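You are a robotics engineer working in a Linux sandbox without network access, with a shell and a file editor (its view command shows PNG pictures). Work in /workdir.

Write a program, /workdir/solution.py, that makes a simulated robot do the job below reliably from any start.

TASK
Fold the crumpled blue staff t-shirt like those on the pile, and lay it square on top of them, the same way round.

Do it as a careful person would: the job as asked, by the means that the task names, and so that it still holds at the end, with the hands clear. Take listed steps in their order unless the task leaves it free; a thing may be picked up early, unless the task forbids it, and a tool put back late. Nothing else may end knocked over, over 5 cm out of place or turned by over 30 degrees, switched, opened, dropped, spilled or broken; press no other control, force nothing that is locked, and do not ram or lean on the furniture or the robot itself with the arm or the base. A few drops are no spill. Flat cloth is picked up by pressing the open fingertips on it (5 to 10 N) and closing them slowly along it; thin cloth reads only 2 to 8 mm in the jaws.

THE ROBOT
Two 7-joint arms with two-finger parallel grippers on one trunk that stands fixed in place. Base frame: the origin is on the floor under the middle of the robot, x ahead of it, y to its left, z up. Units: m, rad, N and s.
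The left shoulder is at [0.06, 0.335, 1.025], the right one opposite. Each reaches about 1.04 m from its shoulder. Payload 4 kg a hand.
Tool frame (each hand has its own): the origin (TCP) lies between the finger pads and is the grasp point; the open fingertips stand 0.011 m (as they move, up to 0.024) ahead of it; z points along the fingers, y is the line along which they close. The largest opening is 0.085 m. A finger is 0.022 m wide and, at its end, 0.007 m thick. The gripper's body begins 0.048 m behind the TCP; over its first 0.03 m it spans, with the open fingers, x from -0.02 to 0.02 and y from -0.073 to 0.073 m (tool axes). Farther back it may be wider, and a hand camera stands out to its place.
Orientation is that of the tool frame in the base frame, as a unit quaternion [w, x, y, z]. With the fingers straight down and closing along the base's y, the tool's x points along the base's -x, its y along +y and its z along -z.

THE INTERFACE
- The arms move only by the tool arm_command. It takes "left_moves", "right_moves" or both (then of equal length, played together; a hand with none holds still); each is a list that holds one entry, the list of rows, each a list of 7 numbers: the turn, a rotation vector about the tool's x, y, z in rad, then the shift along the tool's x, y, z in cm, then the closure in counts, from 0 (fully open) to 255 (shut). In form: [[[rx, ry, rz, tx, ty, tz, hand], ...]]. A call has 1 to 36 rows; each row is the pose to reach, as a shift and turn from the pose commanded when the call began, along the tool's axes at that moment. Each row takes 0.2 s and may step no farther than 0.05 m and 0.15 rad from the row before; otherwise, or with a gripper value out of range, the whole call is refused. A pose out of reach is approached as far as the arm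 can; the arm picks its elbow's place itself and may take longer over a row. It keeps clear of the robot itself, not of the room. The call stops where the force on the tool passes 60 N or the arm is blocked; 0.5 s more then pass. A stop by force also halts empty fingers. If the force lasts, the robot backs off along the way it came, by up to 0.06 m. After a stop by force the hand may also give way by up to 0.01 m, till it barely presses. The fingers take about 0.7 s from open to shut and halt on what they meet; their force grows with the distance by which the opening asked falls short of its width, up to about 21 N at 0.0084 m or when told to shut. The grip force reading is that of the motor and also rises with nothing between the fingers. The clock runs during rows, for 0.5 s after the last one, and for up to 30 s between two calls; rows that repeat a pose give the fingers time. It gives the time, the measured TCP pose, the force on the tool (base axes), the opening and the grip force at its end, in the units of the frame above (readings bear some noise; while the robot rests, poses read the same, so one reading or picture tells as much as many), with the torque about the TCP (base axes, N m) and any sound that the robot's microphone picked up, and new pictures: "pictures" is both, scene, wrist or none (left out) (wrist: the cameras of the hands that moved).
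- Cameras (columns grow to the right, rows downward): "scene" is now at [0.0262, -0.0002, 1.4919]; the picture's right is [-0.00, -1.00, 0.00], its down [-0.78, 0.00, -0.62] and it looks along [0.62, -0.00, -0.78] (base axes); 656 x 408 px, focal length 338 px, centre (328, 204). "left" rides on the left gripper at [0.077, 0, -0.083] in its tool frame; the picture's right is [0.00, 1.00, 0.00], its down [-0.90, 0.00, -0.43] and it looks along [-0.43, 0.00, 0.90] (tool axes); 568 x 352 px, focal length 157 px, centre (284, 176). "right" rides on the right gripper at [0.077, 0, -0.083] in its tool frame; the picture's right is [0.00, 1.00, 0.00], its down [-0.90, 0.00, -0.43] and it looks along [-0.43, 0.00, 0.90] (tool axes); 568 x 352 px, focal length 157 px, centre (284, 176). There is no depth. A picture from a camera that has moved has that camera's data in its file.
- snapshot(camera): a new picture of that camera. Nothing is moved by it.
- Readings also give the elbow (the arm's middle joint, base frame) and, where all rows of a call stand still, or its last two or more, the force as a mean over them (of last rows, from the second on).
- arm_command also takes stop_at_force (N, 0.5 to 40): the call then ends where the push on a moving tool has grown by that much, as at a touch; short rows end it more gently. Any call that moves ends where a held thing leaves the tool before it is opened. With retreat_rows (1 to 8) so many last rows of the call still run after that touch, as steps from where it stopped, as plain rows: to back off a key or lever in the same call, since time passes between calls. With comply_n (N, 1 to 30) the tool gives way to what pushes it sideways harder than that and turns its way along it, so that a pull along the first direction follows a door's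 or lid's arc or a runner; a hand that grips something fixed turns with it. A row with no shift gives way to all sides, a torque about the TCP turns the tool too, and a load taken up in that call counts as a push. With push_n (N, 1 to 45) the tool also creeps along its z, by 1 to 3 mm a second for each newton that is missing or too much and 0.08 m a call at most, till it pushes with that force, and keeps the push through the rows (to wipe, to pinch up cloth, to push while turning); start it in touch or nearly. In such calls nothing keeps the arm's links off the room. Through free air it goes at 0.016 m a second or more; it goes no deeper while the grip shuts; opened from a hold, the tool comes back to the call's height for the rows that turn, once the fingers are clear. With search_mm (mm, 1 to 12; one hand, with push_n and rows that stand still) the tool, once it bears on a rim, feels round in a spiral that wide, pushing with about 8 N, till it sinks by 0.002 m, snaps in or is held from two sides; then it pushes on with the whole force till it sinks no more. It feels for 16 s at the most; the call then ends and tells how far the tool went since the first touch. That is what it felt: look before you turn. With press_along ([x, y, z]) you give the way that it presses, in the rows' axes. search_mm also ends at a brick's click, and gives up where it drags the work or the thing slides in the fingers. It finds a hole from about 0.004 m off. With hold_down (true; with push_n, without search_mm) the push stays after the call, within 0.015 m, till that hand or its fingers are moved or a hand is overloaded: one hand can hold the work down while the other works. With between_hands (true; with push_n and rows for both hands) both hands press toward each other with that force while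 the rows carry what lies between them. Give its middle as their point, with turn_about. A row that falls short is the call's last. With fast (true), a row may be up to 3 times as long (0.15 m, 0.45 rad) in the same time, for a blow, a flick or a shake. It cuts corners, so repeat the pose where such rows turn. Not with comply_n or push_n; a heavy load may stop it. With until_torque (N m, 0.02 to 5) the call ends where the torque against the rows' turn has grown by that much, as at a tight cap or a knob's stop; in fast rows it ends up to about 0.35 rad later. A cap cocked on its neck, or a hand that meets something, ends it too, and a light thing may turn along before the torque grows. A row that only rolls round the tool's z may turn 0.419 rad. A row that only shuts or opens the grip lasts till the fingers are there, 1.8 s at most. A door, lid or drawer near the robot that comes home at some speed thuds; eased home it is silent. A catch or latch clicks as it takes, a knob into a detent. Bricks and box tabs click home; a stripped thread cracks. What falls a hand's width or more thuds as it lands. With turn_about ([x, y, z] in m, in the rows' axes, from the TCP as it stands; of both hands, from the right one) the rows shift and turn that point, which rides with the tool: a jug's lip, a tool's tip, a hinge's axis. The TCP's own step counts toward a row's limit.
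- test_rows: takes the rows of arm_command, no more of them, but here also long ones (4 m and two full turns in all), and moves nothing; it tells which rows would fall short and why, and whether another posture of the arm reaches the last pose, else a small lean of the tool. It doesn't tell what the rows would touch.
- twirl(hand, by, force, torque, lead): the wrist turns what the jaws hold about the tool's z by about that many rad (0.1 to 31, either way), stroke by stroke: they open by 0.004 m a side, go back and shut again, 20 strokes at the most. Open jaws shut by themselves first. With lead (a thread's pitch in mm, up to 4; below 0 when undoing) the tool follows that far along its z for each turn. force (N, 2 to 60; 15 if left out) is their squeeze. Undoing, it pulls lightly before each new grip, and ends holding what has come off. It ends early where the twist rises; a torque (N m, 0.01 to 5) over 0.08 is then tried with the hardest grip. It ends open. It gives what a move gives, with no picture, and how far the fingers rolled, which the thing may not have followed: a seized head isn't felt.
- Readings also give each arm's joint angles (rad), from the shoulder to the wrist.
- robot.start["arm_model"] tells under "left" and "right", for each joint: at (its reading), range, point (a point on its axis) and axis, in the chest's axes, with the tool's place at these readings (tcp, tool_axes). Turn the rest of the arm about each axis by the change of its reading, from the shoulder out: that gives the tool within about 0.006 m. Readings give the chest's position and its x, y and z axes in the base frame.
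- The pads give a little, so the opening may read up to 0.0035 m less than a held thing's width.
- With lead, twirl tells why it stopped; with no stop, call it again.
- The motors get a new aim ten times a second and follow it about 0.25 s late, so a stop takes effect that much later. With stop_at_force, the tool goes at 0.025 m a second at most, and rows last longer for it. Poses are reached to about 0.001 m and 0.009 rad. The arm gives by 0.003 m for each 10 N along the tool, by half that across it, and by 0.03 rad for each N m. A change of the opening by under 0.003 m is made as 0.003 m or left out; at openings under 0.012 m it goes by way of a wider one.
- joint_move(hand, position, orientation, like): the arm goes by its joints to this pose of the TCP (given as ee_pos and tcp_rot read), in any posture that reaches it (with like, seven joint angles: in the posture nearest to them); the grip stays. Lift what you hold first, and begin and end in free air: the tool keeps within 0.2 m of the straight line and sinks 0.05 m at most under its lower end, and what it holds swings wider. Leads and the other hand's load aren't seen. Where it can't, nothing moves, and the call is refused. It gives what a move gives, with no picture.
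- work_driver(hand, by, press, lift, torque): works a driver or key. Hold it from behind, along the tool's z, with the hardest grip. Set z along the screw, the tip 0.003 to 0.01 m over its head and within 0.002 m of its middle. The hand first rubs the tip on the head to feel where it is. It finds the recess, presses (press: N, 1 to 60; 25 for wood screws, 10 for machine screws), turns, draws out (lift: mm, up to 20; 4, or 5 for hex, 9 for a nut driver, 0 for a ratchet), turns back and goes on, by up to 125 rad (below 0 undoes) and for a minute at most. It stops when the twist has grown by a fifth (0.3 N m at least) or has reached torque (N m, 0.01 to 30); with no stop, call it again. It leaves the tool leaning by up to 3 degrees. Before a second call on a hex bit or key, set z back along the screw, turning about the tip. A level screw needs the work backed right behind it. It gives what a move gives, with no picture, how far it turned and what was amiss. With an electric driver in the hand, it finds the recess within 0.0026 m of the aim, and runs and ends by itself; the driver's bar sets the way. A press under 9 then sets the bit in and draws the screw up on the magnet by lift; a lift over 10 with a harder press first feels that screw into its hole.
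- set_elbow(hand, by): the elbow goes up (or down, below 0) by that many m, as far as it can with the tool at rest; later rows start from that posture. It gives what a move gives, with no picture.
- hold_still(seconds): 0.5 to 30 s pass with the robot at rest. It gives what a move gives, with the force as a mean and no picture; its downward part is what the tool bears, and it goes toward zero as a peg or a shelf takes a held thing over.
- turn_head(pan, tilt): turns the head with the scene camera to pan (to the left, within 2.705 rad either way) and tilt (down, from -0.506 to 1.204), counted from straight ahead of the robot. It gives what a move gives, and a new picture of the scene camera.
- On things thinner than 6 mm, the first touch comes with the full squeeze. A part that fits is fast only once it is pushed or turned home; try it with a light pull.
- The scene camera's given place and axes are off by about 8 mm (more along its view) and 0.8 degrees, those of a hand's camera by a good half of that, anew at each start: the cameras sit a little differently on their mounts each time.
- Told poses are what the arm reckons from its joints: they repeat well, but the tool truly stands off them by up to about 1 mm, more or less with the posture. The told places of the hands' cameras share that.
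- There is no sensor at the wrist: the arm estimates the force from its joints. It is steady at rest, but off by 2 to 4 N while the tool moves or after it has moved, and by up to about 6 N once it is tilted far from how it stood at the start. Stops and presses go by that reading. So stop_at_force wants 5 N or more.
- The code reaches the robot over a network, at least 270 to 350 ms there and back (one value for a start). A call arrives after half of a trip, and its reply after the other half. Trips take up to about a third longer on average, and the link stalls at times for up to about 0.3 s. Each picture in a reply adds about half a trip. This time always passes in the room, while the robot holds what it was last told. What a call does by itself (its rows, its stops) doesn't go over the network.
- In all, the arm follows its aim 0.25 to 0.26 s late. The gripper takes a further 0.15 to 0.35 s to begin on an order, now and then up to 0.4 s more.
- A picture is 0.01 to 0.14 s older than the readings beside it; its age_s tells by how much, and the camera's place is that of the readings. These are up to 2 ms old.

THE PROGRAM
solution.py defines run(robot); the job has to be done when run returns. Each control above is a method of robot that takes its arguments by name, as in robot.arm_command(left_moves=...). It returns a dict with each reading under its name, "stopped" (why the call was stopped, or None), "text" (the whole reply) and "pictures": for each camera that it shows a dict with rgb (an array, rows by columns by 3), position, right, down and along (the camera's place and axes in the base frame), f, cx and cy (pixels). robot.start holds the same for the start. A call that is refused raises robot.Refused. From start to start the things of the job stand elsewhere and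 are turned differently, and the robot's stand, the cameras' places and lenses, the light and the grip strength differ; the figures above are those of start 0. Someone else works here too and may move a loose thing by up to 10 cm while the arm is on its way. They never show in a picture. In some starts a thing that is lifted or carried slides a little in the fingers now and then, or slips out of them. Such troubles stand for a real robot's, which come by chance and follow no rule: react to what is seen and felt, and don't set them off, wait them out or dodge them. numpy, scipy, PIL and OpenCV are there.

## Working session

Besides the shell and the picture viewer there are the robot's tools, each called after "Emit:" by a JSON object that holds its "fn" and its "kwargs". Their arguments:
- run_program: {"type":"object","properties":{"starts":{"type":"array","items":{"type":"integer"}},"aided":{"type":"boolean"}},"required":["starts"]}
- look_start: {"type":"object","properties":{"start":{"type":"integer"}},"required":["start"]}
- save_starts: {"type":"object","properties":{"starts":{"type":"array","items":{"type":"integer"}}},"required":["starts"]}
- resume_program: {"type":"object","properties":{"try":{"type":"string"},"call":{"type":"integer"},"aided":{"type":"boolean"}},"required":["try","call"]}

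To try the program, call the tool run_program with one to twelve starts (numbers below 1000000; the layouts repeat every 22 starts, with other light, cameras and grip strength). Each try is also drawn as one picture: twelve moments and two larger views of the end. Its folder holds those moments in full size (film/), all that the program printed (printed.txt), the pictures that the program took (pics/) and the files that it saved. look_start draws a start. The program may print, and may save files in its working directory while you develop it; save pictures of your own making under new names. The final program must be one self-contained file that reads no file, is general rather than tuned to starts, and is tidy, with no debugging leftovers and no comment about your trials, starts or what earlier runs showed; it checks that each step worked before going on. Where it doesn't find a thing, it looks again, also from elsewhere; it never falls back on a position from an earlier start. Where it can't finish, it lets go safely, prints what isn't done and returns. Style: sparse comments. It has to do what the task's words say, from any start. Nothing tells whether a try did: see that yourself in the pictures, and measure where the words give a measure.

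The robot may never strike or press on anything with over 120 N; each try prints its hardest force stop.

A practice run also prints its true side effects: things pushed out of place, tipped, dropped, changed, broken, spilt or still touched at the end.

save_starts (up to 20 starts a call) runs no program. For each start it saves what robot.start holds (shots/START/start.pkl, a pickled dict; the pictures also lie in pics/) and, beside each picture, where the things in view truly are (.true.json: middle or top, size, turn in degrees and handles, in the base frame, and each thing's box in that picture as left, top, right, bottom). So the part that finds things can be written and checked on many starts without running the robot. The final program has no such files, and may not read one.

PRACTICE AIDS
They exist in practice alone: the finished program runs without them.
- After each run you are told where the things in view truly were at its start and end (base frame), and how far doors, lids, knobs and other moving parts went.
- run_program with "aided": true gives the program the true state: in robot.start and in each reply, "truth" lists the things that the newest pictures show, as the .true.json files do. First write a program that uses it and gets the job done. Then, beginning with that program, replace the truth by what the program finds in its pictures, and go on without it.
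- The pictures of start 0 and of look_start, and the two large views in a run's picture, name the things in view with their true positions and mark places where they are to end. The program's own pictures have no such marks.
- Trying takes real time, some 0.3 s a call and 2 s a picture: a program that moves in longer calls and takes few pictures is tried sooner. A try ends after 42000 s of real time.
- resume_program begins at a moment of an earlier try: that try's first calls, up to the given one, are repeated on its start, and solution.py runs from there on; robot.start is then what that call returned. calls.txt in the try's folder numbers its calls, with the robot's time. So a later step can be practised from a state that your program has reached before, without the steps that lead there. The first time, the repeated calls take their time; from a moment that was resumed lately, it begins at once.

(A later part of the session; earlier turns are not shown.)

View /workdir/pics/t.png

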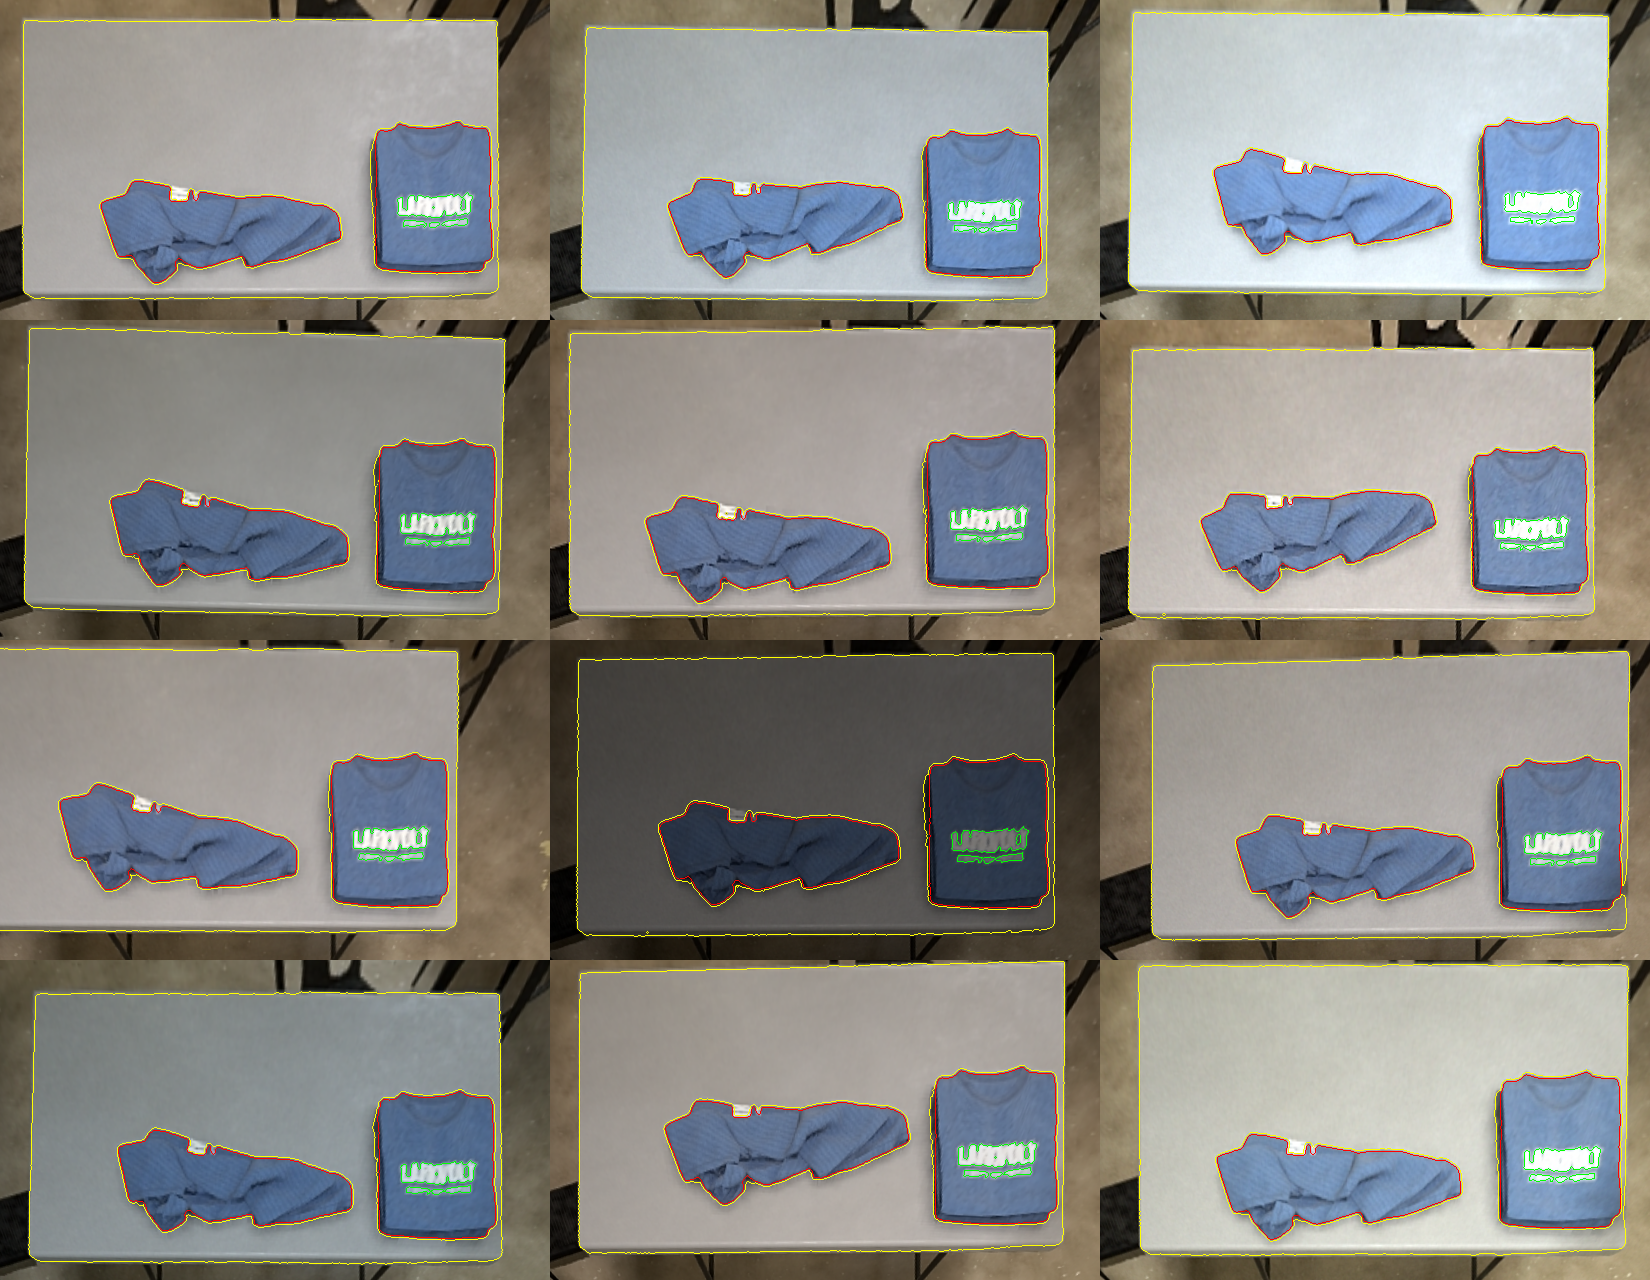

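```bash
cd /workdir; ls -la . src dev runs | head -120; cat src/hdr.py; cat src/p1_view.py
```

```text
.:
total 44
drwxr-xr-x  8 agent agent 4096 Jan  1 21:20 .
drwxr-xr-x 22 root  root  4096 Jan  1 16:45 ..
drwxr-xr-x  2 agent agent 4096 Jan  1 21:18 dev
drwxr-xr-x  2 agent agent 4096 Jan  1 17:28 pics
drwxr-xr-x 34 agent agent 4096 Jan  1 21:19 runs
drwxr-xr-x 22 agent agent 4096 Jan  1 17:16 shots
-rw-r--r--  1 agent agent 8985 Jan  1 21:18 solution.py
drwxr-xr-x  2 agent agent 4096 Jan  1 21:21 src
drwxr-xr-x  3 agent agent 4096 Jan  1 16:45 start0

dev:
total 124
drwxr-xr-x 2 agent agent 4096 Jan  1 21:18 .
drwxr-xr-x 8 agent agent 4096 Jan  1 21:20 ..
-rw-r--r-- 1 agent agent 8513 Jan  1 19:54 base.py
-rw-r--r-- 1 agent agent 2436 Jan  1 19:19 chain.py
-rw-r--r-- 1 agent agent 1429 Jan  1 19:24 chain2.py
-rw-r--r-- 1 agent agent 1473 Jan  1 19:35 chain3.py
-rw-r--r-- 1 agent agent 2330 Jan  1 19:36 chain4.py
-rw-r--r-- 1 agent agent 2603 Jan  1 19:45 chain5.py
-rw-r--r-- 1 agent agent  805 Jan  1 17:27 e1.py
-rw-r--r-- 1 agent agent 4243 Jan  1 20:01 e10.py
-rw-r--r-- 1 agent agent 2444 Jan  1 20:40 e11.py
-rw-r--r-- 1 agent agent 2162 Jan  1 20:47 e12.py
-rw-r--r-- 1 agent agent 1974 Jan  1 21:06 e13.py
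-rw-r--r-- 1 agent agent  472 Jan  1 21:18 e14.py
-rw-r--r-- 1 agent agent  829 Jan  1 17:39 e2.py
-rw-r--r-- 1 agent agent 1399 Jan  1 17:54 e3.py
-rw-r--r-- 1 agent agent 2834 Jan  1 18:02 e4.py
-rw-r--r-- 1 agent agent 1478 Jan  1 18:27 e5.py
-rw-r--r-- 1 agent agent 2407 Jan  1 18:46 e6.py
-rw-r--r-- 1 agent agent 1429 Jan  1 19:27 e7.py
-rw-r--r-- 1 agent agent 1277 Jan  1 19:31 e8.py
-rw-r--r-- 1 agent agent 1343 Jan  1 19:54 e9.py
-rw-r--r-- 1 agent agent 1488 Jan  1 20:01 mock.py
-rw-r--r-- 1 agent agent  633 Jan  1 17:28 mont.py
-rw-r--r-- 1 agent agent 1041 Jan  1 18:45 show.py
-rw-r--r-- 1 agent agent 1400 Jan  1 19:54 sw.py
-rw-r--r-- 1 agent agent 1250 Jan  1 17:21 vis.py

runs:
total 136
drwxr-xr-x 34 agent agent 4096 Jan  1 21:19 .
drwxr-xr-x  8 agent agent 4096 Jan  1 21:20 ..
drwxr-xr-x  3 agent agent 4096 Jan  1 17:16 002_start1
drwxr-xr-x  4 agent agent 4096 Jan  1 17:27 003_start0
drwxr-xr-x  4 agent agent 4096 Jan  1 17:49 004_start0
drwxr-xr-x  4 agent agent 4096 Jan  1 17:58 005_start0
drwxr-xr-x  4 agent agent 4096 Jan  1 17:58 005_start1
drwxr-xr-x  4 agent agent 4096 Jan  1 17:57 005_start2
drwxr-xr-x  4 agent agent 4096 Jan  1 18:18 006_start0
drwxr-xr-x  4 agent agent 4096 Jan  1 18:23 006_start1
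drwxr-xr-x  4 agent agent 4096 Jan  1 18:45 007_start0
drwxr-xr-x  4 agent agent 4096 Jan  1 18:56 008_start0
drwxr-xr-x  4 agent agent 4096 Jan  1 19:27 009_start0
drwxr-xr-x  4 agent agent 4096 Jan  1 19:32 010_start0
drwxr-xr-x  4 agent agent 4096 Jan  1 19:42 011_start0
drwxr-xr-x  4 agent agent 4096 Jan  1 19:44 012_start0
drwxr-xr-x  4 agent agent 4096 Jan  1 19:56 013_start0
drwxr-xr-x  4 agent agent 4096 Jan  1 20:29 014_start0
drwxr-xr-x  4 agent agent 4096 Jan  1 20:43 015_start0
drwxr-xr-x  4 agent agent 4096 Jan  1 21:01 016_start0
drwxr-xr-x  4 agent agent 4096 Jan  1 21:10 017_start0
drwxr-xr-x  4 agent agent 4096 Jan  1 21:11 017_start3
drwxr-xr-x  4 agent agent 4096 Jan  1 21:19 018_start0
drwxr-xr-x  4 agent agent 4096 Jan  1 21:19 018_start1
drwxr-xr-x  4 agent agent 4096 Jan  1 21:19 018_start11
drwxr-xr-x  4 agent agent 4096 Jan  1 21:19 018_start13
drwxr-xr-x  4 agent agent 4096 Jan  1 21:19 018_start2
drwxr-xr-x  4 agent agent 4096 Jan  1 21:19 018_start3
drwxr-xr-x  4 agent agent 4096 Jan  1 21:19 018_start4
drwxr-xr-x  4 agent agent 4096 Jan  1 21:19 018_start5
drwxr-xr-x  4 agent agent 4096 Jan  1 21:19 018_start6
drwxr-xr-x  4 agent agent 4096 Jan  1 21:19 018_start7
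drwxr-xr-x  4 agent agent 4096 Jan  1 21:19 018_start8
drwxr-xr-x  4 agent agent 4096 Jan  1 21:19 018_start9

src:
total 28
drwxr-xr-x 2 agent agent 4096 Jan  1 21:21 .
drwxr-xr-x 8 agent agent 4096 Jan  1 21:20 ..
-rw-r--r-- 1 agent agent  332 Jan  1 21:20 hdr.py
-rw-r--r-- 1 agent agent 6901 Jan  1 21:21 p1_view.py
-rw-r--r-- 1 agent agent 1160 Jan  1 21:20 t_cal.py
-rw-r--r-- 1 agent agent  714 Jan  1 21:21 t_seg.py
import numpy as np
import cv2
from scipy import ndimage as ndi
from scipy.optimize import least_squares
from scipy.spatial import cKDTree
from scipy.spatial.transform import Rotation as Rot
def unit(v):
    v = np.asarray(v, float)
    return v / (np.linalg.norm(v) + 1e-12)
def rotvec(v):
    return Rot.from_rotvec(v).as_matrix()


# ---------------------------------------------------------------- pictures

CELL = 0.0025
ORIGIN = np.array([0.2, -1.0])
MAP = ORIGIN + CELL * np.moveaxis(np.mgrid[:480, :760], 0, -1)
WORKPLACE = (abs(MAP[..., 0] - 0.78) < 0.42) & (abs(MAP[..., 1] + 0.08) < 0.75)


def cells(xy):
    """Places on the table as (column, row) of the top views."""
    return ((np.asarray(xy, float) - ORIGIN) / CELL)[..., ::-1]


def places(uv):
    return ORIGIN + CELL * np.asarray(uv, float)[..., ::-1]


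def sample(image, xy):
    uv = cells(xy)
    return ndi.map_coordinates(image.astype(np.float32), [uv[..., 1], uv[..., 0]], order=1)


def disk(radius):
    n = 2 * int(round(radius / CELL)) + 1
    return cv2.getStructuringElement(cv2.MORPH_ELLIPSE, (n, n))


def grown(mask, radius):
    return (cv2.dilate if radius > 0 else cv2.erode)(mask.astype(np.uint8), disk(abs(radius))) > 0


def filled(polygon):
    mask = np.zeros(MAP.shape[:2], np.uint8)
    cv2.fillPoly(mask, [np.round(16 * cells(polygon)).astype(np.int32)], 1, shift=4)
    return mask > 0


def largest(mask):
    labels, n = ndi.label(mask)
    return labels == 1 + np.argmax(np.bincount(labels.ravel(), minlength=2)[1:])


def area(mask):
    return mask.sum() * CELL ** 2


def outline(mask):
    contours, _ = cv2.findContours(mask.astype(np.uint8), cv2.RETR_EXTERNAL, cv2.CHAIN_APPROX_NONE)
    return ndi.gaussian_filter1d(places(max(contours, key=len)[:, 0]), 1.0, axis=0, mode="wrap")


class View:
    """A picture with its camera, whose mount may be corrected by a turn and a shift in its own axes."""

    def __init__(self, name, picture, mount=np.zeros(6)):
        self.name, self.picture = name, picture
        axes = np.array([picture[k] for k in ("right", "down", "along")], float).T
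        self.position = picture["position"] + axes @ mount[3:]
        self.axes = axes @ rotvec(mount[:3])
        self.centre = np.array([picture["cx"], picture["cy"]]) - 0.5

    def pixels(self, points):
        d = (points - self.position) @ self.axes
        return self.centre + self.picture["f"] * d[..., :2] / np.maximum(d[..., 2:], 1e-3)

    def rays(self, pixels):
        return np.c_[(pixels - self.centre) / self.picture["f"], np.ones(len(pixels))] @ self.axes.T

    def top(self, z):
        """The picture as seen from above, true for things at height z."""
        uv = self.pixels(np.dstack([MAP, np.full(MAP.shape[:2], z)])).astype(np.float32)
        return cv2.remap(self.picture["rgb"].astype(np.float32), uv[..., 0], uv[..., 1], cv2.INTER_LINEAR)


def blueness(top):
    smooth = cv2.GaussianBlur(top, (0, 0), 0.8)
    return (smooth[..., 2] - smooth[..., 0]) / (smooth[..., 2] + smooth[..., 0] + 20)


def bluest(blue):
    """The parts of a top view that are surely cloth."""
    return grown(grown(blue > max(np.percentile(blue[WORKPLACE], 97) - 0.08, 0.08), -0.015), 0.015) & WORKPLACE


def segment(top):
    """Masks of the blue cloth (with its print), of the print and of the bare table."""
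    blue, light = blueness(top), top.mean(2)
    sure = bluest(blue)
    ring = grown(sure, 0.05) & ~grown(sure, 0.015) & (light > 30)
    if not ring.any():
        return ring, ring, ring
    ring &= light >= np.median(light[ring])
    grey = np.median(blue[ring])
    share = (blue - grey) / (np.median(blue[sure]) - grey)
    cloth = grown(grown(share > 0.42, -0.003), 0.003)
    whole = ndi.binary_fill_holes(cloth)
    white = grown(whole, -0.006) & (share < 0.6) & (light > 1.4 * np.median(light[sure]))
    return whole, white, (abs(share) < 0.25) & (light > 0.55 * np.median(light[ring])) & ~whole


def common_height(a, b):
    """The height at which the cloth in two views coincides best."""
    def overlap(z):
        tops = a.top(z), b.top(z)
        one, other = (bluest(blueness(t)) for t in tops)
        return (one & other).sum() / (((one | other) & (tops[0][..., 2] > 0) & (tops[1][..., 2] > 0)).sum() + 1)
    return max(np.arange(0.6, 0.93, 0.015), key=overlap)


def tracks(views, z):
    """Spots on the cloth that several views show: rows of spot, view, pixel column and pixel row."""
    tops = [v.top(z) for v in views]
    greys = [np.log(t[..., 0] + 30) for t in tops]
    half, slack, found, spots = 11, 16, [], []
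    for top, grey in zip(tops, greys):
        near = grown(segment(top)[0], 0.005) & grown(top[..., 2] > 0, -0.04)
        corners = cv2.goodFeaturesToTrack(cv2.GaussianBlur(grey, (0, 0), 1.2), 30, 0.03, 9, mask=near.astype(np.uint8), blockSize=7)
        for u, v in [] if corners is None else corners[:, 0].astype(int):
            if min(u, v, grey.shape[1] - 1 - u, grey.shape[0] - 1 - v) < half + slack:
                continue
            patch, seen, r = grey[v - half:v + half + 1, u - half:u + half + 1], [], half + slack
            for k, other in enumerate(greys):
                score = cv2.matchTemplate(other[v - r:v + r + 1, u - r:u + r + 1], patch, cv2.TM_CCOEFF_NORMED)
                j, i = np.unravel_index(np.argmax(score), score.shape)
                if score[j, i] > 0.8 and 0 < min(i, j) and max(i, j) < 2 * slack:
                    fine = [0.5 * (s[0] - s[2]) / (s[0] - 2 * s[1] + s[2] - 1e-9) for s in (score[j, i - 1:i + 2], score[j - 1:j + 2, i])]
                    seen.append([len(spots), k, *views[k].pixels(np.r_[places(np.add([u + i - slack, v + j - slack], fine)), z])])
            if len(seen) >= 3:
                found += seen
                spots.append((u, v))
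    return np.array(found).reshape(-1, 4)


def adjust(views, z):
    """The mount corrections that make the views agree, and the tracked spots in space."""
    found, names = tracks(views, z), sorted({v.name for v in views})
    spot, which = found[:, :2].astype(int).T
    spread = np.array([[0.008] * 3 + [0.008] * 3 if n == "scene" else [0.0045] * 3 + [0.004] * 3 for n in names])
    weight = np.ones(len(found))

    def misses(x):
        mounts = dict(zip(names, x.reshape(-1, 6) * spread))
        start, way = np.zeros((2, len(found), 3))
        for k, v in enumerate(views):
            v = View(v.name, v.picture, mounts[v.name])
            start[which == k], way[which == k] = v.position, v.rays(found[which == k, 2:])
        across = np.eye(3) - way[:, :, None] * way[:, None] / (way ** 2).sum(1)[:, None, None]
        A, b = np.zeros((spot.max() + 1, 3, 3)), np.zeros((spot.max() + 1, 3, 1))
        np.add.at(A, spot, weight[:, None, None] * across)
        np.add.at(b, spot, weight[:, None, None] * across @ start[..., None])
        points = np.linalg.solve(A, b)[..., 0]
        return (across @ (points[spot] - start)[..., None])[..., 0] / 0.002, points, mounts

    x = np.zeros(spread.size)
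    for scale in (4, 2, 1, 0.6, 0.4, 0.4):
        x = least_squares(lambda x: np.r_[(misses(x)[0] * np.sqrt(weight)[:, None]).ravel(), x], x).x
        weight = 1 / (1 + (misses(x)[0] ** 2).sum(1) / scale ** 2)
    return misses(x)[1:]
```

```bash
cd /workdir; cat dev/base.py
```

```text
import time
import numpy as np
import cv2
from scipy.spatial.transform import Rotation as Rot

HANDS = ("left", "right")
SIDE = {"left": 1, "right": -1}
SHOULDER = {h: np.array([0.06, 0.335 * s, 1.025]) for h, s in SIDE.items()}
UPPER_ARM, FOREARM, HAND_LEN = 0.421, 0.314, 0.31
TIP = 0.016
DOWN = np.diag([-1.0, 1.0, -1.0])
SHUT = 255


def unit(v):
    v = np.asarray(v, float)
    return v / (np.linalg.norm(v) + 1e-12)


def rotvec(v):
    return Rot.from_rotvec(v).as_matrix()


def log(R):
    return Rot.from_matrix(R).as_rotvec()


def frame(yaw, lean=(0.0, 0.0)):
    """Fingers down and rolled by yaw, then leaning by a vector (rad) that tells where they point."""
    return rotvec([lean[1], -lean[0], 0]) @ rotvec([0, 0, yaw]) @ DOWN


def reachable_lean(hand, p, lean):
    """The given lean, plus the least lean away from the shoulder with which the arm reaches p."""
    d = np.asarray(p, float) - SHOULDER[hand]
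    leans = np.asarray(lean) + np.outer(np.arange(0, 2.4, 0.004), unit(d[:2]))
    a = np.linalg.norm(leans, axis=1)
    along = np.c_[leans * np.sinc(a / np.pi)[:, None], -np.cos(a)]
    wrist = d - (HAND_LEN + TIP) * along
    span, flat = np.linalg.norm(wrist, axis=1), np.linalg.norm(wrist[:, :2], axis=1)
    rise = np.arctan2(wrist[:, 2], flat) - np.arccos(np.clip((span ** 2 + FOREARM ** 2 - UPPER_ARM ** 2) / (2 * span * FOREARM), -1, 1))
    forearm = np.c_[wrist[:, :2] * (np.cos(rise) / flat)[:, None], np.sin(rise)]
    bend = np.arccos(np.clip((forearm * along).sum(1), -1, 1))
    return leans[np.argmin(np.maximum(span - 0.715, 0) + 0.1 * np.maximum(bend - 1.75, 0))]


class Rig:
    """Moves the hands through waypoints [x, y, z, yaw, closure, lean x, lean y]."""

    def __init__(self, robot):
        self.robot = robot
        self.read = dict(robot.start)
        self.t0 = time.time()
        self.cmd, self.at = {}, {}
        for h in HANDS:
            p, R = self.cmd[h] = self.pose(h)
            lean = np.arccos(np.clip(-R[2, 2], -1, 1)) * unit(R[:2, 2])
            flat = frame(0, lean).T @ R
            yaw = -np.arctan2(flat[1, 0], flat[0, 0])
            yaw = (yaw * SIDE[h] + 0.6) % (2 * np.pi) * SIDE[h] - 0.6 * SIDE[h]
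            grip = SHUT if self.gap(h) < 0.015 else np.clip(SHUT * (1 - self.gap(h) / 0.085), 0, SHUT)
            self.at[h] = np.array([*p, yaw, grip, *lean])

    def take(self, reply):
        self.read.update(reply)
        return reply

    def pose(self, h):
        w, x, y, z = self.read[h + "_tcp_rot"]
        R = Rot.from_quat([x, y, z, w]).as_matrix()
        return np.array(self.read[h + "_ee_pos"]) + TIP * R[:, 2], R

    def gap(self, h):
        return self.read[h + "_finger_gap"]

    def force(self, h):
        return np.array(self.read[h + "_force"], float)

    def turn_of(self, h, s):
        return frame(s[3], reachable_lean(h, s[:3], s[5:]))

    def rows(self, paths, scale):
        """The paths as rows from the commanded poses, with steps that are too long split."""
        table = []
        for h, path in paths.items():
            p0, R0 = self.cmd[h]
            rows = [np.r_[np.zeros(6), self.at[h][4]]]
            for s in path:
                R = self.turn_of(h, s)
                turn, shift = log(R0.T @ R), R0.T @ (s[:3] - p0 - TIP * (R[:, 2] - R0[:, 2]))
                turn = min((turn, turn - 2 * np.pi * unit(turn)), key=lambda t: np.linalg.norm(t - rows[-1][:3]))
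                rows.append(np.r_[turn, 100 * shift, s[4]])
            table.append(rows)
        table, out = np.array(table), []
        for a, b in zip(table.swapaxes(0, 1), table.swapaxes(0, 1)[1:]):
            turn = (Rot.from_rotvec(a[:, :3]).inv() * Rot.from_rotvec(b[:, :3])).magnitude().max()
            n = int(max(turn / 0.145, np.linalg.norm((b - a)[:, 3:6], axis=1).max() / 4.9) / scale) + 1
            out += [a + (b - a) * (i + 1) / n for i in range(n)]
        return {h + "_moves": [[[*map(float, r[i, :6]), int(round(r[i, 6]))] for r in out]] for i, h in enumerate(paths)}

    def play(self, paths, pictures=None, **options):
        """Runs the paths (hand -> one state a row) until they end or the robot stops."""
        n = len(next(iter(paths.values())))
        size = int(np.ceil(n / np.ceil(n / 30)))
        for i in range(0, n, size):
            parts = {h: np.array(path[i:i + size]) for h, path in paths.items()}
            if pictures and i + size >= n:
                options["pictures"] = pictures
            reply = self.take(self.robot.arm_command(**self.rows(parts, 3 if options.get("fast") else 1), **options))
            for h, part in parts.items():
                s, (p, R) = part[-1].copy(), self.pose(h)
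                self.cmd[h] = s[:3].copy(), self.turn_of(h, s)
                if reply["stopped"] or "push_n" in options or np.linalg.norm(p - s[:3]) > 0.025:
                    if reply["stopped"]:
                        s = part[::-1][np.argmin(np.linalg.norm(part[::-1, :3] - p, axis=1))].copy()
                    s[:3] = p
                    self.cmd[h] = p, (R if np.linalg.norm(log(self.turn_of(h, s).T @ R)) > 0.02 else self.turn_of(h, s))
                self.at[h] = s
            if reply["stopped"]:
                break
        return reply

    def plan(self, ways, step=0.047, turn=0.135):
        """Rows through the legs of both hands in step. A leg is a dict with p, dp, z, yaw, grip, lean, rows, step."""
        at = {h: self.at[h].copy() for h in ways}
        paths = {h: [] for h in ways}
        for k in range(max(map(len, ways.values()))):
            to, least, pace = {}, 1, step
            for h, way in ways.items():
                leg, s = way[k] if k < len(way) else {}, at[h].copy()
                if "p" in leg:
                    s[:len(leg["p"])] = leg["p"]
                s[:3] += leg.get("dp", 0)
                s[2], s[3], s[4] = leg.get("z", s[2]), leg.get("yaw", s[3]), leg.get("grip", s[4])
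                s[5:] = leg.get("lean", s[5:])
                to[h], least, pace = s, max(least, leg.get("rows", 1)), min(pace, leg.get("step", pace))
            u = np.linspace(0, 1, 41)
            cost = np.full(40, 1e-6)
            for h in ways:
                line = at[h] + np.outer(u, to[h] - at[h])
                turns = Rot.from_matrix([self.turn_of(h, s) for s in line])
                cost = np.maximum.reduce([cost, np.linalg.norm(np.diff(line[:, :3], axis=0), axis=1) / pace,
                                          (turns[:-1].inv() * turns[1:]).magnitude() / turn])
            total = np.r_[0, np.cumsum(cost)]
            n = max(least, int(np.ceil(total[-1] - 1e-3)))
            for f in np.interp(np.arange(1, n + 1) / n, total / total[-1], u):
                for h in ways:
                    paths[h].append(at[h] + f * (to[h] - at[h]))
            at = to
        return paths

    def move(self, left=None, right=None, **options):
        ways = {h: w if isinstance(w, list) else [w] for h, w in zip(HANDS, (left, right)) if w is not None}
        scale = 3 if options.get("fast") else 1
        return self.play(self.plan(ways, 0.046 * scale, 0.125 * scale), **options)

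    def say(self, tag, r=None):
        s = f"[{tag}] t={self.read['clock']:.1f} real={time.time() - self.t0:.0f} {(self.read['stopped'] or '')[:70]}"
        for h in HANDS:
            s += f"\n   {h[0]} p={np.round(self.pose(h)[0], 3).tolist()} F={np.round(self.force(h), 1).tolist()} gap={self.gap(h):.4f} gf={self.read[h + '_gripper_force']}"
        for t in self.read.get('truth', []):
            if 'staff' in t['name']:
                s += f"\n   own={t.get('own_corners')} neck={t.get('neck')} open={t.get('lies_open')} top={t.get('top_z')}"
        print(s)


def shirt(g):
    return [t for t in g.read['truth'] if 'staff' in t['name']][0]


def own(g):
    return np.array(shirt(g)['own_corners'])


def pinch(g, z=0.7485, open_=130, lean=(0, 0), push=6, **spots):
    g.move(**{h: [dict(p=[*xy, z + 0.05], yaw=yaw, grip=open_, lean=lean)] for h, (xy, yaw) in spots.items()})
    g.move(**{h: [dict(z=z, step=0.03)] for h in spots})
    g.say('down')
    g.move(**{h: dict(grip=SHUT, rows=2) for h in spots}, push_n=push)
    g.say('pinch')


def both(g, legs, **k):
    return g.move(left=legs('left'), right=legs('right'), **k)


def which(robot):
    xs = [(0.4334, 0.1536), (0.4855, 0.2454), (0.4849, 0.2454), (0.4115, 0.205), (0.4947, 0.2246), (0.5061, 0.1962)]
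    return int(np.argmin([np.linalg.norm(np.array(robot.start['left_ee_pos'][:2]) - x) for x in xs]))

PI = np.pi
```

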